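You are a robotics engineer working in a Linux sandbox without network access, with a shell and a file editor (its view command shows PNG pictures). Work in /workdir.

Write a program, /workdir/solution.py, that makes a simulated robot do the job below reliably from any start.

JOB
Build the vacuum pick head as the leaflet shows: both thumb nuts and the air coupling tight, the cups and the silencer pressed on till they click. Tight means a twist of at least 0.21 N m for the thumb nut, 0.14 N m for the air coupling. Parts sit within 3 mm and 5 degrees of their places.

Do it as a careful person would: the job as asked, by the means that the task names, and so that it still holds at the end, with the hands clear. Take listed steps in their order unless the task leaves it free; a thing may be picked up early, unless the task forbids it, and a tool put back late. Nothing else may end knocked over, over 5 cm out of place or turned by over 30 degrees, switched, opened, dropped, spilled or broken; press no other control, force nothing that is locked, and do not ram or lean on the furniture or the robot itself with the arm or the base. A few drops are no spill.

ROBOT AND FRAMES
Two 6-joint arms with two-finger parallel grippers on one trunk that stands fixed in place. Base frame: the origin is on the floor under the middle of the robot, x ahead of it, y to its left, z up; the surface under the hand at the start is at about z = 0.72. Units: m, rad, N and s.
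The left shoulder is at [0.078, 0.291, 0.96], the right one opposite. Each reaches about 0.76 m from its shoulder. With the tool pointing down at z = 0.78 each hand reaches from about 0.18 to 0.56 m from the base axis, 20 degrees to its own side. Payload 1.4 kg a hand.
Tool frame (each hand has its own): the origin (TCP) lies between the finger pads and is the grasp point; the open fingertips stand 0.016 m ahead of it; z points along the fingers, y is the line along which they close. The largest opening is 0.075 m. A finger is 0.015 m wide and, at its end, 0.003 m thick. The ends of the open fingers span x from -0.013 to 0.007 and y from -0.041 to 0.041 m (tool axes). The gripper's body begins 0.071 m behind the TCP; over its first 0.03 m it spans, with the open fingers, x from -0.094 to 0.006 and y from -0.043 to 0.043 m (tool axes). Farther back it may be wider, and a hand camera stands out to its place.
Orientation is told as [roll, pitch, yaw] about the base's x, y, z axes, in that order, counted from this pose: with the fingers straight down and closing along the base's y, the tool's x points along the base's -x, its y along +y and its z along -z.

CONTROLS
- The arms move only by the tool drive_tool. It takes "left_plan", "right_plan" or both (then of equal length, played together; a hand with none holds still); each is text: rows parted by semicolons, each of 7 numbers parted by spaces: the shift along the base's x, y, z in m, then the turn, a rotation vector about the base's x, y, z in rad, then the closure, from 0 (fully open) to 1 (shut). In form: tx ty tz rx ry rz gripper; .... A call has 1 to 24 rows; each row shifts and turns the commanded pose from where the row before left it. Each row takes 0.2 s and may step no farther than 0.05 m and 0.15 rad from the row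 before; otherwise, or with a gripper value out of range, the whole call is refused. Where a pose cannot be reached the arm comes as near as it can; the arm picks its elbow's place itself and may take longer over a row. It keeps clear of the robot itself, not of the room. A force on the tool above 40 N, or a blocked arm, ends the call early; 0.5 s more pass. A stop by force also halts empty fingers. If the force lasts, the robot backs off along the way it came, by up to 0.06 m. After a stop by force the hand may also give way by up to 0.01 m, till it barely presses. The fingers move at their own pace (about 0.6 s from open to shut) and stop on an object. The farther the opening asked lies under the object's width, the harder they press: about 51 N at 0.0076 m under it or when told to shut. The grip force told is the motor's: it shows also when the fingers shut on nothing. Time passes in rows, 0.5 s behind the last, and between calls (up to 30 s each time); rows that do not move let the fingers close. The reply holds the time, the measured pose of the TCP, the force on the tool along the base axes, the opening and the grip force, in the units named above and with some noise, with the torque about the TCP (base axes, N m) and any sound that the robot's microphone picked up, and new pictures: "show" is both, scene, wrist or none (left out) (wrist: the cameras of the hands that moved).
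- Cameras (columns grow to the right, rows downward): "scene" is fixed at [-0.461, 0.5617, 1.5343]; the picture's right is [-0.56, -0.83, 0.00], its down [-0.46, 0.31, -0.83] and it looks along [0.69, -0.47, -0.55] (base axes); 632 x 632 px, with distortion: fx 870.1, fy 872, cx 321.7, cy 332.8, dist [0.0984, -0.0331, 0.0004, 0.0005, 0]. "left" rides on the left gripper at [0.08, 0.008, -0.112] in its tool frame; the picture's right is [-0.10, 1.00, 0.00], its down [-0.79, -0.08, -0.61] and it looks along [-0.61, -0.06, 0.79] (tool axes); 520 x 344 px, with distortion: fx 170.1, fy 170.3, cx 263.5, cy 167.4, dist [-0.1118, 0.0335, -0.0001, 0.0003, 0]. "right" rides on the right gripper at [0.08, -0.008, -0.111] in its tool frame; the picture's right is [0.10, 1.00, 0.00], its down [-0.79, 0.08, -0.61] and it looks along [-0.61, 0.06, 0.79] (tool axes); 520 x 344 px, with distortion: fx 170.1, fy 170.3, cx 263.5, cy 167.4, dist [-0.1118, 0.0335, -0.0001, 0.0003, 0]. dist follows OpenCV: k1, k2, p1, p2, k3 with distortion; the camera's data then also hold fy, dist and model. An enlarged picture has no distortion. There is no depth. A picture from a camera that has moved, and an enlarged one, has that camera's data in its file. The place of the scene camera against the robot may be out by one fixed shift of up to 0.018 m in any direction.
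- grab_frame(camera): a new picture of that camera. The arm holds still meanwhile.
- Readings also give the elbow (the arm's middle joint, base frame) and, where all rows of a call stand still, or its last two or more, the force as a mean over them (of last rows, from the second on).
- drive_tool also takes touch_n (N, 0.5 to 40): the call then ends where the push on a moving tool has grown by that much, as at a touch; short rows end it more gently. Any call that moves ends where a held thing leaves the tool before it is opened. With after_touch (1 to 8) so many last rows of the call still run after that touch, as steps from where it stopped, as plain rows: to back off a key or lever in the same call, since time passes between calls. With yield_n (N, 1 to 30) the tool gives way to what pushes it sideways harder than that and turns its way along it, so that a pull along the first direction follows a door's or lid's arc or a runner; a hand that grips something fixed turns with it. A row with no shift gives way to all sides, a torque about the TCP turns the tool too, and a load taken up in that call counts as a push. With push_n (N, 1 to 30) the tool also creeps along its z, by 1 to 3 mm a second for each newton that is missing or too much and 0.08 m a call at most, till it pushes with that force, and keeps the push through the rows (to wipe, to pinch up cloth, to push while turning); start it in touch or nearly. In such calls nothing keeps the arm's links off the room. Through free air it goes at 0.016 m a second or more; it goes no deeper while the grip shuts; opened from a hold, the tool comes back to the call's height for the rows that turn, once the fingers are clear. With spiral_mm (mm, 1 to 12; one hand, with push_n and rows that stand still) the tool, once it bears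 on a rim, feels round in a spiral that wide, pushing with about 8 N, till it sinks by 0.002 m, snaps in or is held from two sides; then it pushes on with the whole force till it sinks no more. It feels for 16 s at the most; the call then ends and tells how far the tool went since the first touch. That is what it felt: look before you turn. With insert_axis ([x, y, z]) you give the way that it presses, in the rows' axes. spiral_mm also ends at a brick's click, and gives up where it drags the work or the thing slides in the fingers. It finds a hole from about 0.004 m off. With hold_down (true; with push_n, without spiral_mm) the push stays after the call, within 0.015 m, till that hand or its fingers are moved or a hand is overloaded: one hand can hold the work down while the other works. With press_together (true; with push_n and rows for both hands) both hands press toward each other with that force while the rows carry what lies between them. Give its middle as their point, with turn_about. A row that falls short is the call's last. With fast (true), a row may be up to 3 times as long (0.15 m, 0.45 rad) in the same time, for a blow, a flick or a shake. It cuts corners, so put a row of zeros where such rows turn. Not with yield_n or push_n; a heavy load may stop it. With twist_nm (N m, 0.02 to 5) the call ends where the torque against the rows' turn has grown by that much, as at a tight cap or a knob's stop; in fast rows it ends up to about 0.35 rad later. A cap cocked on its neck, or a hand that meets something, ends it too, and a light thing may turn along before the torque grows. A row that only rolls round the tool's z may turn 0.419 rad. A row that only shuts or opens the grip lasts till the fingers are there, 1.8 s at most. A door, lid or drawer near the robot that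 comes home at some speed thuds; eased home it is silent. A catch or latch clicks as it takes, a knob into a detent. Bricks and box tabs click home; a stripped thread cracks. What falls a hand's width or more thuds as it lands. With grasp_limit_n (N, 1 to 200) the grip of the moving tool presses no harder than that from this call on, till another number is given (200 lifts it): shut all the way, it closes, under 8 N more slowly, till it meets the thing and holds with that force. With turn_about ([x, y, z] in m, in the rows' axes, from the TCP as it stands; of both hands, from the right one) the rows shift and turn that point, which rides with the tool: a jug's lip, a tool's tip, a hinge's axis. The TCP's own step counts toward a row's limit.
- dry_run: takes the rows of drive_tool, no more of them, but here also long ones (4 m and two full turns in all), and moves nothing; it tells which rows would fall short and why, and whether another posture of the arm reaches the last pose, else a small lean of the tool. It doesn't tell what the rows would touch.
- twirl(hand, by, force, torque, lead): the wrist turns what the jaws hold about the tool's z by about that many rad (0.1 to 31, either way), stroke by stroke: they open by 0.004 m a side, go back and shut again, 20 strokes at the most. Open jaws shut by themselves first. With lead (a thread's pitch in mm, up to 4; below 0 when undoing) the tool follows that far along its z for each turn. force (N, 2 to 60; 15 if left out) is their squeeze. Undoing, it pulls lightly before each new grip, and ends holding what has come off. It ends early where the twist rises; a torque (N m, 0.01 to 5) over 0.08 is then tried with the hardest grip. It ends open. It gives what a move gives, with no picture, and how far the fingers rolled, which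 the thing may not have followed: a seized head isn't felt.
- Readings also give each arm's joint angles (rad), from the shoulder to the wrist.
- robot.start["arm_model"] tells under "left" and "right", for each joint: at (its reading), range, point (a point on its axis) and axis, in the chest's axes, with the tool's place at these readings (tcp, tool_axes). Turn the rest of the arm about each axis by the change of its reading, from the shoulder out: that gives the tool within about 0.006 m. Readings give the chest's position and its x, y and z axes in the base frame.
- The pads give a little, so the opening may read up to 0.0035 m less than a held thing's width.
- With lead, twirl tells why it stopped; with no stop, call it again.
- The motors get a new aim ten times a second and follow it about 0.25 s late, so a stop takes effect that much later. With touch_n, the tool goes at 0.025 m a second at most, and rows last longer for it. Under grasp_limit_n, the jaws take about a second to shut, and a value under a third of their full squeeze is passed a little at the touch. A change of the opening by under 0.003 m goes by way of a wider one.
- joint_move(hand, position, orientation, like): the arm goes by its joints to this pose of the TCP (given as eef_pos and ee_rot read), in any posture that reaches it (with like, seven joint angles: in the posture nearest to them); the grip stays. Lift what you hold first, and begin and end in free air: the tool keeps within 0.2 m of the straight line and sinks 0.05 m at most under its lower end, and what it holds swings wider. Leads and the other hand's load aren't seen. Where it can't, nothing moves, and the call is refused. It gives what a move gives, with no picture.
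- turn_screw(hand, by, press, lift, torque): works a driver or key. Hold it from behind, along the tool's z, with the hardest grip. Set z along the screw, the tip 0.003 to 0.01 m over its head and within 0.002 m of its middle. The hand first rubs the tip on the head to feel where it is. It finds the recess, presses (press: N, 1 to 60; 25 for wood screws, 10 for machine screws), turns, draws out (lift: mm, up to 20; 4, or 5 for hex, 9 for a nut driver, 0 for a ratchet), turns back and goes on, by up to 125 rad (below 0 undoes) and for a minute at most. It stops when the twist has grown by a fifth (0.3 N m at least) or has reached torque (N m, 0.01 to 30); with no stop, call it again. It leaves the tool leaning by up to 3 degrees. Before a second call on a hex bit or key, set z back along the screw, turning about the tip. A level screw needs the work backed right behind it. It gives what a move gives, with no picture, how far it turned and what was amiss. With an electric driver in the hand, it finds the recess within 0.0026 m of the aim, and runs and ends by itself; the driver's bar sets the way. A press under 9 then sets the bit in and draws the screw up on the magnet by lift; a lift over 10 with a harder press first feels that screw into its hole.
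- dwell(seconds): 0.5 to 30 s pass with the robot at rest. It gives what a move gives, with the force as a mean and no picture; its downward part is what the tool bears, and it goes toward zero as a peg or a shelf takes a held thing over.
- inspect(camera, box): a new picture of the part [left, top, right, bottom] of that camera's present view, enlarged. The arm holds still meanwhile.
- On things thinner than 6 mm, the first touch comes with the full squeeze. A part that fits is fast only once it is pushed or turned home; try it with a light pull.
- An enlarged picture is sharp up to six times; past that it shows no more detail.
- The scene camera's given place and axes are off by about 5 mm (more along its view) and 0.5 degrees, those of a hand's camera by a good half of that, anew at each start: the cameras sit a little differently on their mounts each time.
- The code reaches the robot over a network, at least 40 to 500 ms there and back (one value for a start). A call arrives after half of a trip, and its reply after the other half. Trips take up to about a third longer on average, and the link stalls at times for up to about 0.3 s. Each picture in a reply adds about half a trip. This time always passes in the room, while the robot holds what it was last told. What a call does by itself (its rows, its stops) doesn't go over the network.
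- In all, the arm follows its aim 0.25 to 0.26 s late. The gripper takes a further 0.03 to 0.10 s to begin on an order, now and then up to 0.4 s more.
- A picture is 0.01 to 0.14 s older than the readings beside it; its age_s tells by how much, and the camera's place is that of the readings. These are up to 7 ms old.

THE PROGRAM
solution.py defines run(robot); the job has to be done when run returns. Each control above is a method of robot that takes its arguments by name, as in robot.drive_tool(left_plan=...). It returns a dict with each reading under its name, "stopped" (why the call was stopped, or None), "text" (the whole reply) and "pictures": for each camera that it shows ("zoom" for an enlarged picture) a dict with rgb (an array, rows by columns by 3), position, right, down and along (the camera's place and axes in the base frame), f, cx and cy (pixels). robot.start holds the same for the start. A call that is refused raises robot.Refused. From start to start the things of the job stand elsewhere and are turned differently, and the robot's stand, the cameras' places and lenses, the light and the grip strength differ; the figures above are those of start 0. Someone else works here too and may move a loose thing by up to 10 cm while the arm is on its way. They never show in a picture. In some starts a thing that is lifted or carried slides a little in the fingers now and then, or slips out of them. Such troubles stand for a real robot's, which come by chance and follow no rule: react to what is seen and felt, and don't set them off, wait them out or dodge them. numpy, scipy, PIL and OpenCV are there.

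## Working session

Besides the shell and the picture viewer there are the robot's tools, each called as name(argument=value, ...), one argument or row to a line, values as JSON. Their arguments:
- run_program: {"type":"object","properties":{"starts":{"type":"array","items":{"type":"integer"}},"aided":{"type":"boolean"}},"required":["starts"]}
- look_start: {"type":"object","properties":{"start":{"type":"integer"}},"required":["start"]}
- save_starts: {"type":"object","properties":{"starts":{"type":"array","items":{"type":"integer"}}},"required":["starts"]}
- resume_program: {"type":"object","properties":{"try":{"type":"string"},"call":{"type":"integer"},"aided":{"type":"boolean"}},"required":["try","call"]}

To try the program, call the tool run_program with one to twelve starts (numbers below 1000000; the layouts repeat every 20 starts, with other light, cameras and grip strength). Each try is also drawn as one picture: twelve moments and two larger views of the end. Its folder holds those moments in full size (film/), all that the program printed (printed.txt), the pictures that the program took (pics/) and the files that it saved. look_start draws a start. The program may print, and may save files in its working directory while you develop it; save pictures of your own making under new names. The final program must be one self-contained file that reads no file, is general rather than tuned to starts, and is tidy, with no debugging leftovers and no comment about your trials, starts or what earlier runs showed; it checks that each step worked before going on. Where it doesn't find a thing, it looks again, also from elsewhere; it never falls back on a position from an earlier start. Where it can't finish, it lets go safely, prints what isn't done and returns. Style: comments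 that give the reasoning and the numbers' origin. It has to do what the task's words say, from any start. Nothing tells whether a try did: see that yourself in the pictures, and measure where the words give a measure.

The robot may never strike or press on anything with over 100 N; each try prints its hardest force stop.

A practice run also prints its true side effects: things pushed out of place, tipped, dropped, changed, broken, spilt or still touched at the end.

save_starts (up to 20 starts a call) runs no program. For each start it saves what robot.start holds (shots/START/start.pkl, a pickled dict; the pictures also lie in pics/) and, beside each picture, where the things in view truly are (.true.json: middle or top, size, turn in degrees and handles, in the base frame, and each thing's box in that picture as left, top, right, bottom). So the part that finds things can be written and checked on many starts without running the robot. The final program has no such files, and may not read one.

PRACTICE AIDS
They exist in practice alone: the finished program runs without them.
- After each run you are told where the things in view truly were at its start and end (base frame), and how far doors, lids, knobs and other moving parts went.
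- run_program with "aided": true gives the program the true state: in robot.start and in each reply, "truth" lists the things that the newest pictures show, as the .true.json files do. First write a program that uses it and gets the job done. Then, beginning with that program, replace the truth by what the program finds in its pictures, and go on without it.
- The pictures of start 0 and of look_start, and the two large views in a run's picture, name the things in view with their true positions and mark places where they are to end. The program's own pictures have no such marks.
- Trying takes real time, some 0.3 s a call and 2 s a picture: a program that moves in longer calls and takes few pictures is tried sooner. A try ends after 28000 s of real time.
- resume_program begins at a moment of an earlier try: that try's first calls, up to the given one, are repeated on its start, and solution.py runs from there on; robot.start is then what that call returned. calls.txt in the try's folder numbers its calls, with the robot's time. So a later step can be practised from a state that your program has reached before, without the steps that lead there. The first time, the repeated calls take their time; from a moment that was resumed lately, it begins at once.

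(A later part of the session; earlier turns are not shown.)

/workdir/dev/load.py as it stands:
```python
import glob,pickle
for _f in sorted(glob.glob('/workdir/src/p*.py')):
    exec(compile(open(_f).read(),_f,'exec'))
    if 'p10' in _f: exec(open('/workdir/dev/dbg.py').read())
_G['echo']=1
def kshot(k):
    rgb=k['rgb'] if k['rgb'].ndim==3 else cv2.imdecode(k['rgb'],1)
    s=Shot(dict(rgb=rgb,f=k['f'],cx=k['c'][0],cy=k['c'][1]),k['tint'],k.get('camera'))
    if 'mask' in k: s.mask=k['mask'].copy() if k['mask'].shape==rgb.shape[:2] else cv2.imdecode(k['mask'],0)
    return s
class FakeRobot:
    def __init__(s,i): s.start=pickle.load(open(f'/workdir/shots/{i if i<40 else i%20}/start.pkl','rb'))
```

```bash
cd /workdir; cat src/p55* src/p60*; cat dev/ed.py build.py; cat dev/e24.py
```

```text
# ---------------------------------------------------------------- the job

LEANS = np.arange(0, 41, 8) * DEG  # a lean gains about 4 mm of reach for each degree
EASY_REACH = 0.555  # m from an arm's axis, at which a place needs about 24 degrees of lean
# A lying part is taken with the tool leant toward its foot, as far as the table lets the camera down.
# Leant back by the rest of a right angle, the tool then holds it upright.
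RAISING_LEANS = np.array([46, 40]) * DEG
ROLLS = np.array([0, -10, 10, -20, 20, -28, 28]) * DEG
SURVEY_SPOTS = {"left": [(0.37, 0.27), (0.58, 0.27), (0.37, 0)], "right": [(0.37, -0.27), (0.58, -0.27), (0.53, 0)]}
SURVEY_BOX = [153, 10, 373, 156]  # the part of the view above the fingers


class Job(Fitter):
    """Decides what is done next, and by which hand."""

    def __init__(self, robot):
        super().__init__(robot)
        self.steps = [[Place(STEM, x, 0, 0, -20) for x in HOLES],  # in the leaflet's order
                      [Place(KEEPER, 0, 0, 26, 4)],
                      [Place(NUT, x, 0, 24, 12) for x in STUDS],
                      [Place(CUP, x, 0, 34, 26) for x in HOLES],
                      [Place(COUPLING, *AIR_IN, 0, -8.8)],
                      [Place(SILENCER, *EXHAUST, 0, -12)]]
        self.places = sum(self.steps, [])
        self.surveys = 0
        self.origin = None  # where the manifold was found

    def seat(self, place):
        """A part as it would stand in the room at that place."""
        return Thing(place.shape, self.belief.manifold @ place.frame)

    # ---- finding out where everything is

    def prepare(self):
        for hand in self.hands:
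            hand.park()
        self.belief.place_manifold(flat_pose(0.5, 0, 0, 0), 50, 10)  # the middle of what the hands reach
        for hand in self.hands:
            self.use(hand)
            hand.calibrate_eye()
            if hand is self.hands[0]:
                self.find_manifold()
            self.persist(self.calibrate_arm)
        self.survey()
        self.origin = self.belief.manifold

    def find_manifold(self):
        """Searches 17 cm round the manifold's believed place, from several sides if need be."""
        believed = self.belief.manifold
        for swing, tilt in ((0, 25), (35, 30), (-35, 30), (0, 45)):
            if self.hand.face(believed[:3, 3], swing, tilt, 0.34):
                shot = self.manifold_shot(0.1)
                found = self.search_manifold(shot, 0.17, np.arange(-180, 180, 5), 2.5 * MM)
                self.belief.place_manifold(shot.camera @ found, 50, 10)
                if self.fit_manifold(self.manifold_shot(0.04), 0.03, least=0.75):
                    return
                self.belief.place_manifold(believed, 50, 10)
        raise Trouble("the manifold is not found")

    def calibrate_arm(self):
        """Looks at the manifold from postures like those of the work, which shows how the joints are off."""
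        hand, seen = self.hand, 0
        for along, swing, tilt, distance in ((0, 0, 25, 0.3), (0.07, 0, 30, 0.25), (0.07, 50, 25, 0.23),
                                             (0, -45, 40, 0.23), (-0.05, 10, 50, 0.23)):
            manifold = self.belief.manifold
            point = manifold[:3, 3] + manifold[:3, 0] * np.sign(manifold[1, 0]) * hand.sign * along
            if hand.face(point, swing, tilt, distance):
                span = 0.015 if seen else 0.05
                seen += self.fit_manifold(self.manifold_shot(span + 0.01), span, least=0.75)
        if seen < 3:
            raise Trouble(f"the {hand.side} hand does not see the manifold")

    def survey(self):
        """Takes stock of the loose parts, each time from other sides."""
        swings = [(-40, 40), (-15, 60), (-60, 15)][self.surveys % 3]
        self.surveys += 1
        shots = []
        for hand in sorted(self.hands, key=lambda hand: hand is not self.hand):
            self.use(hand)
            for spot in SURVEY_SPOTS[hand.side]:
                shots += [hand.picture(SURVEY_BOX) for swing in swings if hand.face(np.r_[spot, TRAY_TOP], swing, 30, 0.36)]
                swings = swings[::-1]
        KEEP_SURVEY(self, shots)  #DBG
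        wanted = {step[0].shape: sum(not place.thing for place in step) for step in self.steps}
        self.bench.take_stock(Survey(shots), wanted)
        for thing in [thing for thing in self.bench.loose if not thing.stands]:
            self.examine(thing)
        STOCK(self); STATE(self, "survey")  #DBG

    # ---- planning

    def ways_to_take(self, place, margin, rolls):
        """Yields (cost, hand, part, grip, yaw) for the ways to take a part for this place.

        Best is a grip that also suits the place. Otherwise the part will be set down and taken anew,
        which costs 10 each time.
        """
        shape, seat = place.shape, self.seat(place)
        things = [thing for thing in self.bench.loose if thing.shape is shape]
        on_manifold = [thing for thing in things if self.bench.floor(thing.waist) > TABLE + 30 * MM]
        things = on_manifold or things  # those are in the way
        for hand, lean, end in itertools.product(self.hands, LEANS, seat.yaws() or [None]):
            # The long plate is not swung round on its way.
            yaws = lambda thing: [thing.suited(end)] if shape is KEEPER else []
            putting = self.bench.gripping(hand, seat, Grip(lean, CLOSE_MARGIN), yaws(seat))[0]
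            for thing in things:
                for waist, roll in itertools.product(shape.waists if thing.lies else [shape.waist], rolls if thing.lies else [0]):
                    grip = Grip(lean, margin, waist, roll)
                    cost, yaw = self.bench.gripping(hand, thing, grip, yaws(thing))
                    cost += 2 * (lean + abs(roll)) + 2 * hand.distance(thing.waist) + 0.5 * (waist != shape.waist)
                    yield cost + (min(putting, 10) if thing.stands else 20 if thing.lies else 30), hand, thing, grip, yaw
        for hand, lean, thing in itertools.product(self.hands, RAISING_LEANS, things):
            if not thing.stands:
                grip = Grip(lean, margin, shape.waist)
                cost, yaw = self.bench.gripping(hand, thing, grip, thing.yaws()[:1])
                yield cost - 2 * lean + (12 if thing.lies else 22), hand, thing, grip, yaw

    def take(self, place):
        """Picks up a part for this place; with less margin, or rolled aside, only if nothing else will do."""
        for margin, rolls in ((LOOSE_MARGIN, [0]), (CLOSE_MARGIN, ROLLS)):
            cost, hand, *way = min(self.ways_to_take(place, margin, rolls), key=lambda way: way[0], default=(math.inf, None))
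            if cost < math.inf:
                SAY("plan", str(place), hand.side, cost, way[0].waist, way[0].frame[:3, 2], way[2] / DEG, "lean", way[1].lean / DEG, way[1].margin * 1e3, way[1].waist * 1e3, "roll", way[1].roll / DEG)  #DBG
                self.use(hand)
                return self.pick(*way)
        raise Missing(f"no {place.shape.name} is found within reach")

    def fetch(self, place):
        """Gets a part into a hand that can bring it to the place. Returns the tool's yaw for that."""
        for _ in range(8):
            if not self.hand.held:
                self.take(place)
            if self.hand.held:
                hand, seat = self.hand, self.seat(place)
                yaws = seat.yaws() and [seat.suited(heading(hand.load[:3, 0]))]
                _, yaw = self.bench.stance(hand, lambda yaw: hand.holding(flat_pose(*seat.frame[:3, 3], yaw)),
                                           2 * place.shape.grip_radius + CLOSE_MARGIN, yaws=yaws, least=-0.02)
                if yaw is not None:
                    return yaw
                self.lay_aside(self.nearer_hand(seat.waist))
        raise Trouble(f"no grip suits {place}")

    def lay_aside(self, taker):
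        """Sets the held part down for that hand to take, as nearly upright as the grip allows."""
        hand, shape = self.hand, self.hand.held.shape
        for frame in self.rests(taker):
            opening = 2 * shape.radius + LOOSE_MARGIN
            if self.bench.stance(hand, lambda _: hand.holding(frame), opening, yaws=[heading(frame[:3, 1]) - 90 * DEG])[0] < 3:
                return self.set_down(frame)
        raise Trouble(f"there is no place to set the {shape.name} down")

    def rests(self, taker):
        """Yields frames at which the held part could be let go, the best first."""
        hand, shape = self.hand, self.hand.held.shape
        if shape is KEEPER:
            home = self.bench.keeper_home
            yield flat_pose(*home.frame[:3, 3], home.suited(heading(hand.load[:3, 0])))
            return
        spots = self.bench.free_spots(shape.radius + 20 * MM)
        spots = spots[np.minimum(hand.distance(spots), taker.distance(spots)) > 0.24]
        spots = spots[np.argsort(np.maximum(hand.distance(spots), taker.distance(spots)))][:60]
        held_at = tilt_of(DOWN @ hand.held.frame[:3, :3])  # its tilt under an upright tool
        for tilt in np.r_[np.unique([0, shape.sway / 2, shape.sway]), np.array([90, 100, 180]) * DEG] * np.sign(held_at):
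            if abs(tilt - held_at) > 55 * DEG:
                continue  # leant that far, the hand is sure to meet the table
            lying = 60 * DEG < abs(tilt) < 120 * DEG
            for swing, spot in itertools.product(sorted(np.arange(-160, 181, 20) * DEG, key=abs), spots[::1 + lying]):
                yaw = hand.bearing(spot) + swing + math.pi * (lying and tilt < 0)  # a lying part's foot goes ahead
                thing = Thing(shape, resting(shape, spot, leaning(yaw, tilt)))
                raising = lambda: self.bench.gripping(hand, thing, Grip(RAISING_LEANS[0], waist=shape.waist), thing.yaws()[:1])[0]
                # Turned far it cannot be raised, but it is out of the hand and can be turned farther.
                if abs(tilt) < 60 * DEG or abs(swing) > 90 * DEG or raising() < 1.5:
                    yield hand.clear_of_table(thing.frame)

    def stroke_for(self, place):
        """The hand, the grip and the two yaws of the longest stroke that turns a part at its place."""
        seat, blocks = self.seat(place), self.bench.blocks(place.thing)
        points = hand_points(2 * place.shape.grip_radius + SWING_MARGIN)
        strokes = []
        for hand in self.hands:
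            swings = np.arange(100, -101, -10)
            yaws = hand.bearing(seat.waist) + swings * DEG
            for lean in LEANS:
                grip = Grip(lean, SWING_MARGIN)
                targets = [grip.pose(seat, yaw) for yaw in yaws]
                room = [self.bench.clearance(carry(target, points), blocks) if hand.slack_at(target) > 0.06 else 0
                        for target in targets]
                for first in range(len(yaws)):
                    for last in range(first + 3, min(first + 15, len(yaws))):
                        least = min(room[first:last + 1])
                        if least > 0.5 * MM:
                            # Long, centred on the arm's direction, upright, and 3 mm clear of all else.
                            worth = (swings[first] - swings[last] - 0.1 * abs(swings[first] + swings[last])
                                     - 2 * lean / DEG - 15 * max(0, 3 - least / MM))
                            strokes.append((worth, hand, grip, yaws[[first, last]]))
        if not strokes:
            raise Trouble(f"no hand can turn {place}")
        return max(strokes, key=lambda stroke: stroke[0])[1:]

    # ---- working

    def work(self):
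        self.prepare()
        self.persist(self.draw_near)
        for step in self.steps:
            # The farthest place first: it needs the most lean, which the nearest part allows best.
            hand = min(self.hands, key=lambda hand: sum(
                hand.distance(thing.waist) for thing in self.bench.loose if thing.shape is step[0].shape))
            for place in sorted(step, key=lambda place: -hand.distance(self.seat(place).waist)):
                self.persist(lambda: self.fill(place), place)

    def persist(self, action, place=None):
        """Tries an action up to six times, and takes stock anew between the tries."""
        for attempt in range(6):
            try:
                if attempt:
                    self.recover(place)
                return action()
            except Trouble as trouble:
                print(f"Not yet: {trouble}.")
                SAY("TROUBLE", trouble); STATE(self, trouble)  #DBG
        raise Trouble("six tries in a row have failed")

    def draw_near(self):
        """Drags the manifold toward the arms if its places need much lean, by well under 5 cm and 30 degrees."""
        seats = np.array([place.frame[:3, 3] for place in self.places])
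        blocks = self.bench.surroundings()

        def cost(shift, spin):
            frame = shifted(self.origin, (-shift, 0, 0)) @ flat_pose(0, 0, 0, spin)
            farthest = np.min([hand.distance(carry(frame, seats)) for hand in self.hands], axis=0).max()
            blocked = beside(carry(frame, MANIFOLD_EDGES[:, :3]), blocks)[0].min() < 12 * MM
            return max(farthest, EASY_REACH) + 0.25 * shift + 0.02 * abs(spin) + blocked * (shift > 0), frame

        goal = min([cost(0, 0)] + [cost(shift * MM, spin * DEG) for shift in (24, 32, 40) for spin in range(-15, 16, 5)],
                   key=lambda choice: choice[0])[1]
        for _ in range(4):
            way_of = lambda stud: ((goal - self.belief.manifold) @ stud.frame)[:3, 3]
            stud = max(self.bench.fitted, key=lambda stud: norm(way_of(stud)))
            if norm(way_of(stud)) < 12 * MM:
                return
            stances = [(*self.bench.gripping(hand, self.bench.placed(stud), Grip(lean), without=stud), lean, hand)
                       for hand in self.hands for lean in LEANS]
            _, yaw, lean, hand = min(stances, key=lambda stance: stance[0] + 2 * stance[2])
            if yaw is None:
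                return
            self.use(hand)
            self.pull(stud, Grip(lean), yaw, way_of(stud))

    def fill(self, place):
        if not place.thing:
            self.insert(place, self.fetch(place))
        if place.shape in TIGHT:
            hand, grip, yaws = self.stroke_for(place)
            SAY("strokes", hand.side, grip.lean / DEG, (yaws - hand.bearing(self.seat(place).waist)) / DEG)  #DBG
            self.use(hand)
            self.screw(place, grip, yaws)
        height = self.height_over_seat(place)
        if height > (1.4 if place.shape in TIGHT else 2.2) * MM:  # the measure scatters by 0.3 mm, and 0.5 on the cups
            raise Trouble(f"{place} stands {height / MM:.0f} mm too high")
        place.done = True
        DONE(self, place, height)  #DBG

    def back_off(self):
        """Takes the hand straight up out of whatever it was doing."""
        hand = self.hand
        hand.relax()
        if not hand.held:
            hand.grip(min(FULL_OPENING, hand.opening + CLOSE_MARGIN))
        if hand.pose[2, 3] < TRAVEL_HEIGHT - 0.03:
            hand.move(hand.eased(shifted(hand.pose, UP * 45 * MM)), stride=12 * MM)

    def recover(self, place):
        """Finds out afresh how things stand."""
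        self.back_off()
        self.find_manifold()
        if place and not self.hand.held and not self.review(place):
            self.survey()

    def review(self, place):
        """Whether a part is seen at this place. One that is not down there counts as loose again."""
        seat = self.seat(place)
        self.use(self.nearer_hand(seat.waist))
        self.hand.face(seat.waist, 0, 45, 0.2)
        if place.thing:
            self.bench.fitted.remove(place.thing)
            place.thing = None
        try:
            height = self.height_over_seat(place)
        except Missing:
            return False
        if height < (place.depth - 2 * MM if place.shape in TIGHT else 2 * MM):
            self.occupy(place, height)
        else:
            self.bench.loose.append(Thing(place.shape, shifted(self.seat(place).frame, UP * height)))
        return True

    def leave(self):
        """Puts down what is still held, and takes the hands clear."""
        self.back_off()
        if self.hand.held:
            self.lay_aside(self.hand)
        self.hand.park()
def run(robot):
    job = Job(robot)
    START(job, robot)  #DBG
    for stage in (job.work, job.leave):
        try:
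            stage()
        except (Trouble, robot.Refused) as trouble:
            print(f"Stopped: {trouble}.")
        except Exception: import traceback; print(traceback.format_exc()[-1500:])  #DBG
    left = [str(place) for place in job.places if not place.done]
    print("Not done: " + "; ".join(left) + "." if left else "The pick head is built.")
    SAVE()  #DBG
def sub(f,a,b,n=1):
    import glob
    f=glob.glob('/workdir/src/%s*'%f)[0] if '/' not in f else f
    s=open(f).read(); assert s.count(a)>=1,(f,a); assert n!=1 or s.count(a)==1,('many',f,a); open(f,'w').write(s.replace(a,b))
def between(f,a,b,new):
    import glob
    f=glob.glob('/workdir/src/%s*'%f)[0] if '/' not in f else f
    s=open(f).read(); i=s.index(a); j=s.index(b,i) if b else len(s); open(f,'w').write(s[:i]+new+s[j:])
"""build.py [extra files] : development build; build.py final : the tidy file"""
import sys,glob,re,base64,zlib
final=sys.argv[1:]==['final']
parts=[open(f).read().strip('\n') for f in sorted(glob.glob('/workdir/src/p*.py'))]
parts=[p for p in parts if p]
if not final: parts[1:1]=[open('/workdir/dev/dbg.py').read()];parts+=[open(f).read() if f.endswith('.py') else '_BLOB=%r'%base64.b64encode(zlib.compress(open(f,'rb').read())) for f in sys.argv[1:]]
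s='\n\n\n'.join(parts)+'\n'
if final: s=''.join(l for l in s.splitlines(True) if '#DBG' not in l)
open('/workdir/solution.py','w').write(s);compile(s,'solution.py','exec');print(len(s.splitlines()),'lines')
import random
_insert = Fitter.insert
def _dropping(self, place, yaw):
    R = _G.setdefault('R', random.Random(int(self.origin[0, 3] * 1e6)))
    hand = self.hand
    if R.random() < {'stem': .25, 'keeper': .4, 'nut': .8, 'cup': .4, 'coupling': .8, 'silencer': .8}[place.shape.name] and not hasattr(place, 'dropped'):
        place.dropped = True
        a, b = hand.pose, hand.holding(flat_pose(*self.seat(place).frame[:3, 3], yaw))
        u = R.uniform(0, 1.0)
        p = a[:3, 3] * (1 - u) + b[:3, 3] * u; p[2] = R.uniform(.84, .875)
        g = gap(a, b)[3:]
        t = pose(p, turn(g * u) @ a[:3, :3])
        if place.shape is not KEEPER: t = t @ pose(axes=turn((0, R.uniform(-.4, .4), 0)))
        hand.travel(hand.eased(t))
        SAY('DROP', place.shape.name, hand.pose[:3, 3])
        Arm.drive(hand, [], opening=.06, still=2)
        hand.grip(0)
    return _insert(self, place, yaw)
Fitter.insert = _dropping
def _fill(self, place):
    if not place.thing:
        self.insert(place, self.fetch(place))
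    if place.shape in TIGHT:
        self.hand.face(self.seat(place).waist, 0, 45, 0.2)
    height = self.height_over_seat(place)
    if height > (place.depth - 2 * MM if place.shape in TIGHT else 2.2 * MM):
        raise Trouble(f"{place} stands {height / MM:.0f} mm too high")
    place.thing.frame = place.frame @ pose(UP * max(height, 0) * (place.shape in TIGHT))
    place.done = True
    DONE(self, place, height)
Job.fill = _fill
_persist = Job.persist
def _p(self, action, place=None):
    for attempt in range(4):
        try:
            if attempt:
                self.recover(place)
            return action()
        except Trouble as trouble:
            print(f"Not yet: {trouble}.")
            SAY("TROUBLE", trouble, [(t['centre'], t['yaw'], t['tilt']) for t in _TRUTH[0] or [] if place and place.shape.name in t['name'] and t['tilt'] > 10]); STATE(self, trouble)
    print('GIVEN UP', place); SAY('GIVEN UP', place)
    if place is None or place.shape is KEEPER: raise Trouble('given up')
    self.back_off()
    if self.hand.held: self.lay_aside(self.hand)
Job.persist = _p
```

```bash
cd /workdir; cat dev/dbg.py dev/data.py; ls runs | tail -20; ls dev
```

```text
import pickle as _pk, os as _os, time as _time
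np.set_printoptions(suppress=True, precision=2, linewidth=200)
U6 = np.r_[[1e3] * 3, [1 / DEG] * 3]
_LOG = []; _SHOTS = []; _TRUTH = [None]; _CLOCK = [0.]; _TRACE = []; VERBOSE = [0]; _G = {}; _T0 = _time.process_time()
def _fmt(x): return '%.2f' % x if isinstance(x, (float, np.floating)) else np.array2string(x, precision=3 if np.abs(x).max() < .9 else 1) if isinstance(x, np.ndarray) else str(x)
def SAY(*a):
    _TRACE.append('[%d %.0fs] ' % (len(_LOG), _CLOCK[0]) + ' '.join(_fmt(x) for x in a))
    if _G.get('echo'): print(_TRACE[-1])
def LOG(arm, name, arguments, reply):
    r = {k: v for k, v in reply.items() if k not in ('pictures', 'text', 'truth')}
    if reply.get('truth'): _TRUTH[0] = reply['truth']
    _CLOCK[0] = reply.get('clock', _CLOCK[0])
    _LOG.append(dict(side=arm.side, name=name, args=arguments, reply=r, q=arm.joints.copy(), cmd=arm.command.copy(), mean=arm.belief.mean.copy()))
    t = [l for l in reply['text'].split('\n') if not l.startswith(('clock', 'left_', 'right_', 'chest', 'truth', 'left joints', 'right joints'))]
    if name != 'inspect' and (reply['stopped'] or t): SAY('REPLY', arm.side, reply['stopped'], ' | '.join(t)[:300])
def SHOW(tag, shot, fits=(), *a, bad=False):
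    SAY(tag, ' '.join('%d/%.2f' % (f.hits, f.share) for f in fits), *a, 'PIC' if bad else '')
    if tag in ('load', 'part', 'seat', 'man', 'lying') and _G.get('keep', 1):
        KEEP(tag, what=a[0], rgb=cv2.imencode('.jpg', shot.rgb, [cv2.IMWRITE_JPEG_QUALITY, 95])[1], f=shot.focal, c=shot.centre, mask=cv2.imencode('.png', shot.mask)[1], tint=shot.tint, camera=shot.camera,
             frame=fits[0].frame, guess=fits[0].guess, prior=fits[0].prior, share=fits[0].share, fitted=[(t.shape.name, t.frame) for t in _G['job'].bench.fitted])
    if not (bad or VERBOSE[0]): return
    im = cv2.resize(shot.rgb, None, fx=2, fy=2, interpolation=cv2.INTER_CUBIC)
    c = cv2.findContours(shot.mask, cv2.RETR_LIST, cv2.CHAIN_APPROX_NONE)[0]
    cv2.drawContours(im, [x * 2 for x in c], -1, (255, 255, 0), 1)
    for f in fits:
        if hasattr(f, 'pixels'):
            for q, g in zip(f.pixels, f.good): cv2.circle(im, tuple(int(round(x)) for x in (q + .5) * 2 - .5), 1, (0, 255, 0) if g else (255, 0, 255), -1)
    name = 'v%04d_%s' % (len(_LOG), tag); cv2.putText(im, name, (5, 22), 0, .8, (255, 255, 255), 2)
    cv2.imwrite(name + '.jpg', im[..., ::-1], [cv2.IMWRITE_JPEG_QUALITY, 80])
def KEEP(tag, **k): _SHOTS.append(dict(tag=tag, n=len(_LOG), **k))
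def KEEP_SURVEY(job, shots):
    for s in shots: KEEP('survey%d' % job.surveys, rgb=cv2.imencode('.jpg', s.rgb, [cv2.IMWRITE_JPEG_QUALITY, 95])[1], f=s.focal, c=s.centre, mask=cv2.imencode('.png', s.mask)[1], tint=s.tint, camera=s.camera, mean=job.belief.mean.copy(), fitted=[(t.shape.name, t.frame) for t in job.bench.fitted])
def STOCK(job):
    L = job.bench.loose
    SAY('stock', ' '.join('%s:%d' % (n, sum(t.shape.name == n for t in L)) for n in ('stem', 'keeper', 'nut', 'cup', 'coupling', 'silencer')), 'least %.2f' % min([getattr(t, 'score', 1) for t in L] + [1]), 'lying', [(t.shape.name, t.waist.round(3), t.frame[:3, 2].round(2)) for t in L if not t.stands])
def TRUE(shape, frame, r=.03):
    return [t['centre'] + [t['yaw'], t['tilt']] for t in _TRUTH[0] or [] if (shape.name if shape else 'nut') in t['name'] and norm(np.array(t['centre'][:2]) - frame[:2, 3]) < r][:2]
def DONE(job, place, height):
    m = [t['centre'][:2] + [t['yaw']] for t in _TRUTH[0] or [] if 'manifold' in t['name']]
    SAY('DONE', str(place), height * 1e3, m)
def START(job, robot): _G['job'] = job
def SAVE():
    SAY('cpu', _time.process_time() - _T0)
    open('trace.txt', 'w').write('\n'.join(_TRACE) + '\n')
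    _pk.dump(_LOG, open('log.pkl', 'wb'))
    if _SHOTS: _pk.dump(_SHOTS, open('kept.pkl', 'wb'))
def STATE(job, why):
    th = lambda t: t and (t.shape.name, t.frame, t.doubt)
    b = job.bench
    KEEP('state', why=str(why), mean=job.belief.mean.copy(), cov=job.belief.cov.copy(), loose=[th(t) for t in b.loose], fitted=[th(t) for t in b.fitted], trays=b.trays, rest=b.keeper_rest,
         walls=b.walls.astype('f4'), inland=b.inland.astype('f4'), hand=job.hands.index(job.hand), hands=[(h.eye, h.joints, th(h.held)) for h in job.hands], places=[p.thing and b.fitted.index(p.thing) for p in job.places])
exec(open('/workdir/dev/load.py').read())
SHAPES={s.name:s for s in (STEM,CUP,NUT,COUPLING,SILENCER,KEEPER,STUD)}
def data(pattern,tags,what=None):
    out=[]
    for d in sorted(glob.glob('/workdir/runs/'+pattern)):
        for k in pickle.load(open(d+'/kept.pkl','rb')):
            if k['tag'] in tags and (what is None or k.get('what')==what): k['run']=d.split('/')[-1]; out.append(k)
    return out
def draw(shot,fits,text='',size=260,pad=25):
    px=np.vstack([f.pixels for f in fits]); lo=px.min(0)-pad; hi=px.max(0)+pad; s=size/(hi-lo).max(); c=(lo+hi)/2
    M=np.array([[s,0,size/2-s*c[0]],[0,s,size/2-s*c[1]]]); im=cv2.warpAffine(shot.rgb,M,(size,size),flags=cv2.INTER_CUBIC)
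    for f in fits:
        for q,g in zip(f.pixels,f.good): cv2.circle(im,tuple(int(round(x*8)) for x in M@np.r_[q,1]),6,(0,255,0) if g else (255,0,255),-1,cv2.LINE_AA,3)
    cv2.putText(im,text,(3,14),0,.45,(255,255,0),1); return im
def sheet(ims,cols):
    ims=ims+[0*ims[0]]*(-len(ims)%cols)
    cv2.imwrite('/workdir/view/o.jpg',np.vstack([np.hstack(ims[i:i+cols]) for i in range(0,len(ims),cols)])[...,::-1],[1,92])
def krefit(k,shape,reaches=(10,6,4,3,2,2),shot=None,start=None):
    shot=shot or kshot(k)
    deck=-1 if k['tag']!='seat' else {'silencer':13,'coupling':9,'nut':1,'cup':-13,'stem':21,'keeper':-3}[shape.name]*MM
    model=lambda frame: unmasked(shot,frame,above(shape.edges(inv(frame)[:3,3]),deck),shot.mask)
    return shot,Fit(shot,k['guess'],k['prior'],model,reaches,k['frame'] if start is None else start)
def restore(k):
    J=Job(FakeRobot(int(k['run'].split('start')[1]))); B=J.bench
    def th(t):
        if not t: return None
        x=Thing(SHAPES[t[0]],t[1]); x.doubt=t[2]; return x
    J.belief.mean[:]=k['mean']; J.belief.cov[:]=k['cov']; B.loose=[th(t) for t in k['loose']]; B.fitted=[th(t) for t in k['fitted']]; B.trays=k['trays']; B.keeper_rest=k['rest']; B.walls=k['walls']; B.inland=k['inland']
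    for h,(e,q,held) in zip(J.hands,k['hands']): h.eye,h.joints,h.held=e,q,th(held)
    J.hand=J.hands[k['hand']]
    for p,i in zip(J.places,k['places']): p.thing=None if i is None else B.fitted[i]
    return J
def resurvey(run,n=1,wanted=None):
    D=data(run,('survey%d'%n,)); J=Job(FakeRobot(int(run.split('start')[1]))); J.belief.mean[:]=D[0]['mean']
    J.bench.fitted=[Thing(SHAPES[a],f) for a,f in D[0]['fitted']]
    w={s[0].shape:len(s)-sum(t.shape is s[0].shape for t in J.bench.fitted) for s in J.steps}
    J.sv=Survey([kshot(k) for k in D]); J.bench.take_stock(J.sv,wanted or w); return J
031_start33
031_start34
031_start38
031_start39
033_start20
033_start21
034_start22
034_start23
034_start24
034_start25
034_start26
034_start28
034_start30
034_start33
034_start34
034_start39
035_start28
035_start35
035_start36
035_start39
a1.py
a3.py
a4.py
a5.py
a6.py
a7.py
a8.py
a9.py
b1.py
b10.py
b11.py
b2.py
b3.py
b4.py
b5.py
b6.py
b7.py
b8.py
b9.py
base.py
calls.py
common.py
data.py
dbg.py
e1.py
e10.py
e11.py
e12.py
e13.py
e14.py
e15.py
e16.py
e17.py
e18.py
e19.py
e2.py
e20.py
e21.py
e22.py
e23.py
e24.py
e3.py
e4.py
e5.py
e6.py
e7.py
e8.py
e9.py
ed.py
far.py
far2.py
fit0.py
jsteps.py
lay.py
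load.py
planall.py
plot.py
prof.py
src_v0
src_v34
steps.py
sv.py
svt.py
tau.py
truth.py
vis0.py
vis1.py
```

View /workdir/start0/pics/000_scene.png

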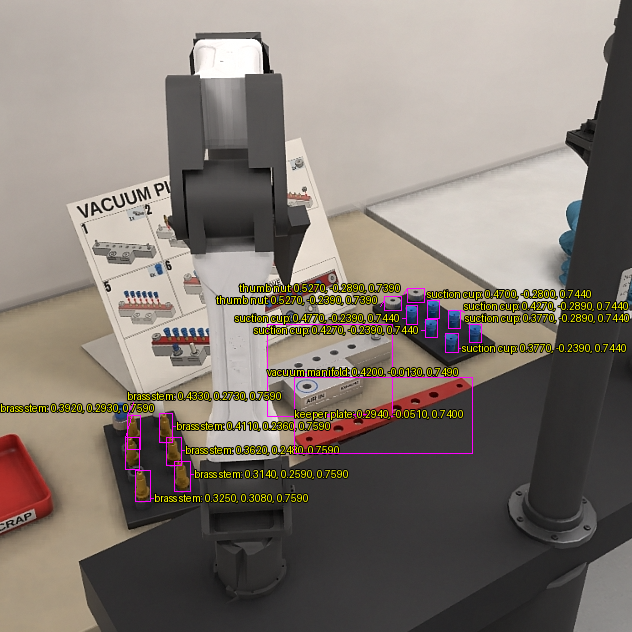

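```bash
cd /workdir; for s in 28 35 36 39; do echo == $s; grep -n -A4 "\] rim" runs/035_start$s/trace.txt | grep -v "REPLY\|\] man\|\] load" | cut -c1-260; done
```

```text
== 28
128:[374 546s] rim [-3.1  4.4 -0.7  0.1 -0.2  0.4]
129-[381 556s] in 0 (0.0 0.0 0.0|0.0) (-0.4 1.1 0.4|0.1) (-0.3 1.0 -0.2|-0.0) (-1.3 0.1 -1.0|0.0) (-2.3 -0.5 -3.8|0.2)
131-[387 563s] seat 94/0.90 nut [0.1 0.1 7.4 0.1 0.6 0. ] 
132-[387 563s] DONE the nut at -126 mm along the manifold 7.45 [[0.47, 0.011, -98.0]]
== 35
255:[886 1281s] rim [ 0.6  2.4 -5.2  1.3 -1.4  0.1]
256-[892 1287s] not in (0.0 0.0 0.0|0.0) (-0.1 1.2 1.0|-0.8) (-0.3 -0.8 2.4|-0.4) (0.6 0.5 2.1|-0.2) (0.7 0.4 1.7|0.1) (0.4 0.4 1.6|0.1)
257-[897 1293s] not in (-1.0 0.3 0.0|0.0) (-1.7 -0.7 4.2|0.2) (0.7 -0.2 3.4|0.3) (-0.4 0.1 2.2|0.1) (0.3 -0.2 2.5|0.0) (-0.6 0.1 2.0|0.0)
258-[902 1299s] not in (-1.0 1.3 0.0|0.0) (-1.0 0.0 3.8|0.2) (-0.8 1.4 2.3|0.3) (-0.6 1.3 1.9|-0.1) (0.3 1.0 1.5|-0.1) (0.4 0.9 1.3|-0.0)
259-[910 1307s] not in (0.2 -1.5 0.0|0.0) (0.9 -0.1 2.5|0.1) (0.6 -0.2 2.0|0.1) (0.8 -0.5 0.6|-0.0) (0.7 -0.4 -0.3|0.2) (0.6 -0.5 -0.3|0.2)
--
272:[984 1392s] rim [-0.3  1.2 -4.4  0.5 -0.6  0.5]
273-[990 1398s] not in (0.0 0.0 0.0|0.0) (-0.0 1.0 0.4|-0.2) (0.5 1.0 0.3|-0.4) (0.7 0.9 -0.1|-0.2) (-0.2 0.7 -0.5|0.3) (-0.7 0.7 -0.7|0.2)
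274-[998 1406s] not in (0.0 -0.8 0.0|0.0) (-0.2 0.6 0.6|-0.2) (-0.1 0.5 -0.1|-0.3) (0.3 0.4 0.0|-0.2) (0.2 0.4 -0.6|0.0) (0.4 0.2 -0.3|0.3)
275-[1006 1414s] not in (-0.2 -1.3 0.0|0.0) (-0.5 0.3 0.8|0.0) (0.8 0.0 1.0|0.1) (0.1 0.2 0.4|0.3) (0.3 0.2 -0.5|0.3) (-0.1 -0.1 -0.5|-0.0)
276-[1011 1420s] not in (-0.5 -1.3 0.0|0.0) (-0.6 -0.1 0.7|0.1) (-0.0 -0.2 0.4|0.2) (-0.7 -0.1 -0.0|0.1) (0.1 -0.3 -0.4|0.1) (-0.8 -0.2 -0.3|0.2)
== 36
191:[622 1159s] rim [-2.1  4.4 -0.6  0.2 -0.2  0.2]
192-[626 1166s] in 0 (0.0 0.0 0.0|0.0) (-0.0 1.1 -0.8|0.2) (-0.3 0.7 -1.4|0.2) (-1.5 0.0 -4.2|0.2)
194-[632 1174s] seat 104/1.00 nut [ 0.  -0.1  8.   0.9  0.6  0. ] 
195-[632 1174s] DONE the nut at -126 mm along the manifold 7.99 [[0.468, 0.006, -74.0]]
--
378:[1262 2370s] rim [ 4.5 -4.1 -0.5 -0.2  0.5  0. ]
379-[1268 2378s] in 0 (0.0 0.0 0.0|0.0) (0.3 1.8 1.3|-0.0) (0.9 0.1 0.2|0.0) (-0.5 -1.2 -2.2|-0.1)
381-[1274 2389s] seat 95/0.97 coupling [-0.   0.   5.1 -0.2  0.2 -0. ] 
382-[1274 2389s] DONE the coupling at -32 mm along the manifold 5.09 [[0.468, 0.006, -75.0]]
== 39
180:[570 828s] rim [-1.9  1.6 -2.9 -0.2  0.6  0.1]
181-[578 836s] not in (0.0 0.0 0.0|0.0) (-1.6 0.3 0.8|0.1) (-1.6 0.5 0.3|0.0) (-1.8 0.5 -0.0|0.1) (-1.6 0.5 -0.6|0.1) (-1.5 0.4 -0.4|0.1)
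182-[586 843s] not in (0.2 0.0 0.0|0.0) (-1.7 0.3 0.9|-0.0) (-1.2 0.8 1.2|0.0) (-1.1 0.5 0.1|-0.0) (-1.1 0.4 0.0|-0.1) (-1.1 0.6 0.0|-0.1)
183-[593 850s] not in (0.5 -0.3 0.0|0.0) (0.9 0.4 4.6|0.0) (0.2 0.6 3.7|-0.1) (-0.7 0.7 0.3|-0.1) (-0.6 -0.3 0.5|-0.0) (-1.1 -0.3 -0.6|-0.0)
184-[601 858s] not in (0.8 -0.5 0.0|0.0) (-0.5 0.2 3.2|0.1) (0.1 -0.1 3.5|0.1) (-0.5 0.1 2.6|-0.1) (-0.2 0.2 2.7|-0.1) (-0.6 0.1 2.3|-0.1)
--
197:[674 934s] rim [ 1.3  3.9  1.1  0.1 -0.1  0.3]
198-[681 941s] in 0 (0.0 0.0 0.0|0.0) (0.3 1.2 0.8|0.1) (0.2 1.3 -0.4|0.0) (-0.1 1.3 -0.2|0.1) (-0.5 0.8 -0.3|-0.0) (-2.2 -1.0 -3.8|-0.2)
200-[687 947s] seat 99/0.95 nut [ 0.2 -0.1  7.8  0.6  0.1 -0. ] 
201-[687 947s] DONE the nut at -126 mm along the manifold 7.80 [[0.521, 0.06, -90.0]]
--
364:[1299 1872s] rim [ 3.6 -4.6 -0.1 -0.2  0.2 -0.4]
365-[1303 1876s] in 0 (0.0 0.0 0.0|0.0) (-0.1 0.2 0.5|-0.1) (0.3 -0.1 -0.6|-0.2) (0.1 -0.5 -2.3|-0.2)
367-[1309 1885s] seat 94/0.96 coupling [-0.  -0.1  5.4  0.2 -0.1 -0. ] 
368-[1309 1885s] DONE the coupling at -32 mm along the manifold 5.40 [[0.521, 0.061, -90.0]]
```

```bash
cd /workdir; for d in runs/03[0-4]_start*; do grep -A60 "plan the coupling" $d/trace.txt | grep "\] in \|not in\|\] seat" | head -4 | cut -c1-230 | sed "s|^|${d#runs/} |"; done
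```

```text
030_start1 [140 231s] in 0 (0.6 -0.9 3.0|0.0) (1.7 -2.9 -2.7|-0.2)
030_start1 [147 248s] seat 89/0.96 coupling [ 0.  -0.   4.4 -0.4 -0.1 -0. ] 
030_start11 [120 161s] in 1 (1.4 -0.5 4.9|-0.1) (2.0 -1.2 -1.1|0.1) (1.7 -1.4 -3.2|0.1)
030_start11 [127 176s] seat 98/0.92 coupling [ 0.   0.   4.4  0.2 -0.2 -0. ] 
030_start12 [135 184s] in 1 (-0.1 -0.7 3.0|-0.1) (-0.5 -0.5 -2.0|-0.1) (0.6 -1.2 -3.9|-0.1)
030_start12 [141 190s] seat 95/0.96 coupling [-0.  -0.1  4.5 -0.2  0.   0. ] 
030_start2 [107 145s] in 1 (0.6 -0.3 2.9|-0.1) (0.9 -0.6 -2.0|-0.0) (0.4 -1.2 -3.9|0.0)
030_start2 [113 153s] seat 82/0.93 coupling [ 0.1 -0.1  3.5 -0.8  0.   0. ] 
030_start3 [107 167s] in 0 (0.1 -1.6 2.5|-0.1) (-0.3 -0.6 -2.9|-0.1)
030_start3 [113 176s] seat 85/0.96 coupling [ 0.1 -0.1  4.5 -0.1 -0.2 -0. ] 
030_start8 [125 151s] not in (0.5 -0.7 2.9|-0.2) (-0.6 0.3 -1.5|-0.1) (-0.6 0.4 -1.7|-0.1) (-0.6 0.3 -2.0|0.0) (-0.5 0.3 -2.0|0.0) (-0.6 0.2 -2.1|0.1) (-0.3 0.1 -2.1|0.1) (0.2 0.1 -1.5|0.1) (0.1 0.3 -1.7|0.1) (0.2 0.3 -1.8|0.1) (0.4 0.4 -1.8
030_start8 [144 167s] in 5 (0.1 0.8 2.0|0.2) (0.3 0.9 -1.6|-0.1) (-0.2 0.8 -1.9|-0.1) (0.1 0.5 -1.7|-0.2) (0.1 0.5 -1.6|-0.1) (0.1 0.3 -1.6|-0.2) (-0.2 0.0 -2.4|0.2)
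030_start8 [150 174s] seat 86/0.98 coupling [-0.1 -0.1  4.3 -0.2  0.1  0. ] 
031_start21 [710 1098s] in 0 (-0.4 -1.5 3.6|-0.2) (-0.4 -1.3 -2.9|-0.1)
031_start21 [717 1114s] seat 93/0.96 coupling [-0.  -0.1  4.7 -0.1  0.1  0. ] 
031_start21 [755 1209s] seat 90/0.94 coupling [-0.165 -0.151 -0.72  -0.348 -0.122 -0.   ] 
031_start21 [793 1257s] not in (0.4 0.0 4.2|0.1) (2.3 -1.3 -0.4|-0.1) (2.4 -1.3 0.2|-0.0) (1.7 -1.3 -0.1|-0.1) (0.8 -0.8 -0.9|-0.1) (0.9 -0.8 -0.5|-0.0) (1.0 -0.7 -0.5|-0.1) (1.1 -0.5 -0.6|-0.1) (1.5 -0.4 0.1|-0.1) (1.3 -0.1 -0.8|0.1) (1.2 -0
031_start27 [666 934s] in 1 (0.4 0.9 4.3|0.2) (3.3 -2.6 -1.3|-0.1) (1.3 -2.0 -4.3|-0.1)
031_start27 [673 949s] seat 98/0.95 coupling [ 0.   0.   4.   0.2 -0.1 -0. ] 
031_start27 [750 1080s] seat 100/0.98 coupling [-0.  -0.  -1.  -0.  -0.1 -0. ] 
031_start29 [657 1002s] in 1 (-0.1 0.6 2.5|-0.1) (1.1 -0.5 -2.0|0.0) (1.6 -1.9 -3.9|0.3)
031_start29 [664 1017s] seat 92/0.94 coupling [ 0.1  0.   4.5  0.1 -0.1 -0. ] 
031_start29 [701 1111s] seat 92/0.92 coupling [-0.1 -0.1 -1.  -0.3  0.   0. ] 
031_start29 [724 1145s] in 1 (-1.8 0.4 0.3|-0.1) (-1.1 -0.3 -1.5|-0.2) (-4.1 0.9 -9.4|-0.1)
031_start30 [849 1188s] in 3 (-1.0 -0.8 2.6|-0.0) (-1.5 -0.5 -1.3|-0.1) (-2.5 -1.8 -1.9|-0.0) (-2.1 -1.5 -2.0|-0.0) (0.2 -1.7 -4.4|-0.0)
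031_start30 [855 1196s] seat 94/0.96 coupling [ 0.1 -0.1  4.6 -0.1 -0.  -0. ] 
031_start30 [889 1283s] seat 89/0.88 coupling [ 0.403  0.062 -0.582  0.016 -0.415 -0.   ] 
031_start30 [930 1324s] not in (-0.3 1.7 1.1|-0.0) (0.7 1.1 -0.1|0.0) (0.3 1.0 -0.2|0.0) (0.2 0.9 -0.3|0.1) (0.2 0.5 -0.5|0.1) (0.0 0.1 -0.5|0.0) (0.1 0.1 -0.5|-0.0) (0.6 0.0 -0.4|0.0) (0.8 -0.1 0.0|0.0) (1.1 0.3 -0.6|-0.1) (1.0 0.2 -0.4|-0.0
031_start31 [721 996s] in 1 (-1.0 0.4 0.3|-0.1) (0.4 -0.6 -1.5|-0.0) (0.8 -0.2 -2.5|0.2)
031_start31 [728 1010s] seat 97/0.98 coupling [-0.1 -0.   4.2  0.1  0.2 -0. ] 
031_start32 [682 1089s] in 1 (-0.5 -0.0 2.4|-0.1) (-0.1 -0.1 -2.2|0.1) (1.1 -0.9 -4.8|-0.1)
031_start32 [688 1096s] seat 95/0.98 coupling [-0.1 -0.   4.4  0.1 -0.1  0. ] 
031_start32 [737 1200s] seat 95/0.97 coupling [-0.051  0.021 -0.885 -0.156 -0.192 -0.   ] 
031_start32 [776 1248s] not in (1.1 -0.9 3.6|-0.0) (0.9 -0.6 -0.3|-0.1) (0.2 -1.6 -0.8|-0.2) (0.8 -1.3 -1.1|-0.2) (1.1 -1.1 -0.1|-0.0) (0.7 -0.7 -0.9|0.0) (1.0 -0.1 -0.9|0.1) (1.1 -0.1 -1.1|0.0) (1.3 -0.1 -0.9|0.1) (1.2 0.1 -1.0|0.1) (0.2 0.4
031_start38 [650 926s] in 0 (-0.6 0.1 2.4|-0.0) (0.4 -0.3 -2.7|-0.0)
031_start38 [656 935s] seat 91/0.95 coupling [ 0.1 -0.1  4.7  0.1 -0.3 -0. ] 
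031_start38 [691 1023s] seat 88/0.90 coupling [ 0.036 -0.057 -0.57  -0.108 -0.158  0.   ] 
031_start38 [718 1052s] in 4 (0.4 -1.0 2.8|-0.1) (1.1 -1.2 -1.3|-0.1) (0.7 -1.2 -1.5|-0.0) (0.7 -1.0 -1.7|-0.1) (0.5 -0.7 -1.9|-0.2) (-1.5 1.1 -5.1|0.0)
031_start39 [756 1082s] in 0 (0.2 -0.8 2.3|-0.3) (1.5 -1.8 -2.4|-0.2)
031_start39 [762 1089s] seat 94/0.96 coupling [-0.2  0.   4.3 -0.2  0.  -0. ] 
031_start39 [824 1201s] seat 84/0.85 coupling [ 0.203  0.04  -0.699 -0.131 -0.631  0.   ] 
031_start39 [837 1218s] seat 30/0.24 silencer [ 0.1 -0.   5.7  0.4  0.6 -0. ] PIC
033_start20 [334 701s] in 0 (0.0 0.0 0.0|0.0) (0.7 -0.3 4.0|-0.1) (-0.5 0.0 -2.3|-0.1)
033_start20 [341 716s] seat 81/0.96 coupling [ 0.  -0.1  5.3 -0.3  0.2 -0. ] 
033_start20 [399 890s] seat 84/0.98 coupling [-0.059 -0.248 -0.286 -0.402  0.042  0.   ] 
033_start20 [424 921s] in 0 (0.0 0.0 0.0|0.0) (-1.3 0.2 0.3|-0.1) (0.0 -0.7 -1.5|-0.1) (-0.1 -0.8 -4.3|-0.1)
033_start21 [395 871s] in 0 (0.0 0.0 0.0|0.0) (-0.1 -1.1 2.1|-0.3) (0.6 -0.8 -1.5|-0.1) (0.5 -1.2 -4.2|-0.1)
033_start21 [402 887s] seat 81/0.90 coupling [ 0.1 -0.   5.7  0.1  0.1 -0. ] 
033_start21 [462 1065s] seat 82/0.92 coupling [-0.22  -0.285  0.365 -0.153  0.627  0.   ] 
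033_start21 [485 1098s] in 0 (0.0 0.0 0.0|0.0) (0.8 0.2 2.1|-0.0) (0.6 -1.4 -1.1|-0.1) (-2.2 0.3 -7.5|-0.0)
034_start22 [685 1229s] in 0 (0.0 0.0 0.0|0.0) (1.1 -0.6 2.6|-0.1) (0.0 -0.3 -2.5|-0.1)
034_start22 [692 1245s] seat 95/0.98 coupling [ 0.  -0.1  5.5 -0.1 -0.  -0. ] 
034_start22 [760 1438s] seat 91/0.95 coupling [ 0.046 -0.049  0.082  0.127 -0.209 -0.   ] 
034_start22 [782 1470s] in 0 (0.0 0.0 0.0|0.0) (0.2 -0.9 3.5|-0.1) (-0.2 -0.4 -2.8|-0.2) (-0.9 0.5 -6.6|-0.1)
034_start23 [692 1252s] in 0 (0.0 0.0 0.0|0.0) (-0.4 0.0 1.4|-0.0) (0.8 -0.3 -1.6|0.1) (0.0 -0.7 -4.7|-0.1)
034_start23 [699 1268s] seat 93/0.97 coupling [ 0.1  0.   5.4 -0.6 -0.2  0. ] 
034_start23 [761 1452s] seat 93/0.96 coupling [ 0.039 -0.003 -0.028 -0.556 -0.31  -0.   ] 
034_start23 [781 1481s] in 0 (0.0 0.0 0.0|0.0) (-0.3 -0.6 2.4|-0.2) (-0.4 -0.3 -4.3|-0.2)
034_start24 [695 1241s] seat 14/0.14 coupling [-0.1 -0.   7.4  0.1 -0.5 -0. ] PIC
034_start24 [742 1316s] seat 17/0.17 coupling [-0.2 -0.   6.9  0.1 -1.1  0. ] PIC
034_start24 [789 1390s] seat 15/0.16 coupling [-0.024 -0.011  0.865  0.028 -0.143  0.   ] PIC
034_start24 [836 1465s] seat 18/0.18 coupling [-0.1 -0.   7.   0.3 -0.9 -0. ] PIC
034_start25 [705 1244s] in 0 (0.0 0.0 0.0|0.0) (-0.2 0.2 1.9|0.1) (-0.0 -0.2 -1.7|0.2) (-0.6 -0.4 -2.0|0.3) (-0.5 -0.2 -2.1|-0.1) (-0.4 0.0 -2.5|-0.2)
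034_start25 [712 1259s] seat 17/0.18 coupling [-0.1 -0.2 -2.6  0.4 -0.2  0. ] PIC
034_start25 [723 1277s] seat 28/0.29 coupling [ 0.1 -0.1 -1.2  0.1  0.6  0. ] PIC
034_start25 [774 1357s] seat 28/0.29 coupling [ 0.2 -0.1 -1.2  0.2  1.   0. ] PIC
034_start26 [823 1332s] in 0 (0.0 0.0 0.0|0.0) (-0.3 -0.0 3.5|0.1) (-0.3 -0.7 -2.1|0.1) (1.0 -2.4 -4.0|-0.1)
034_start26 [830 1347s] seat 83/0.95 coupling [ 0.  -0.   4.4  0.7  0.2 -0. ] 
034_start26 [908 1545s] seat 85/0.93 coupling [ 0.011  0.016 -0.147  0.468  0.264 -0.   ] 
034_start26 [928 1571s] in 0 (0.0 0.0 0.0|0.0) (-0.5 0.3 2.2|0.3) (0.3 -1.3 -3.7|0.2)
034_start30 [797 1284s] in 0 (0.0 0.0 0.0|0.0) (-0.8 -0.4 0.9|0.0) (0.2 -1.0 -3.9|-0.2)
034_start30 [803 1293s] seat 93/0.96 coupling [ 0.1 -0.1  5.4 -0.   0.2  0. ] 
034_start33 [711 1234s] in 0 (0.0 0.0 0.0|0.0) (-0.3 0.5 1.3|-0.1) (-0.2 0.3 -2.1|-0.1) (-0.3 0.2 -2.4|-0.0)
034_start33 [718 1249s] seat 19/0.20 coupling [-0. -0.  5.  0.  0.  0.] PIC
034_start33 [728 1261s] seat 16/0.16 coupling [ 0.   0.  -1.5 -0.1  0.   0. ] PIC
034_start33 [782 1348s] seat 15/0.15 coupling [-0.1 -0.1 -1.   0.3 -0.4 -0. ] PIC
034_start34 [744 1185s] in 0 (0.0 0.0 0.0|0.0) (-0.8 0.1 2.2|0.0) (-0.4 -0.6 -2.3|-0.0)
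034_start34 [751 1200s] seat 87/0.94 coupling [ 0.1 -0.   4.6  0.5  0.6  0. ] 
034_start34 [827 1401s] seat 80/0.89 coupling [-0.063 -0.212 -0.853  0.481  0.715  0.   ] 
034_start34 [855 1438s] in 0 (0.0 0.0 0.0|0.0) (1.1 0.3 2.6|-0.1) (0.8 0.2 -1.1|-0.0) (0.3 -0.4 -1.9|0.4) (-1.5 -0.1 -3.0|0.5) (-1.7 -0.7 -12.1|-0.8)
```

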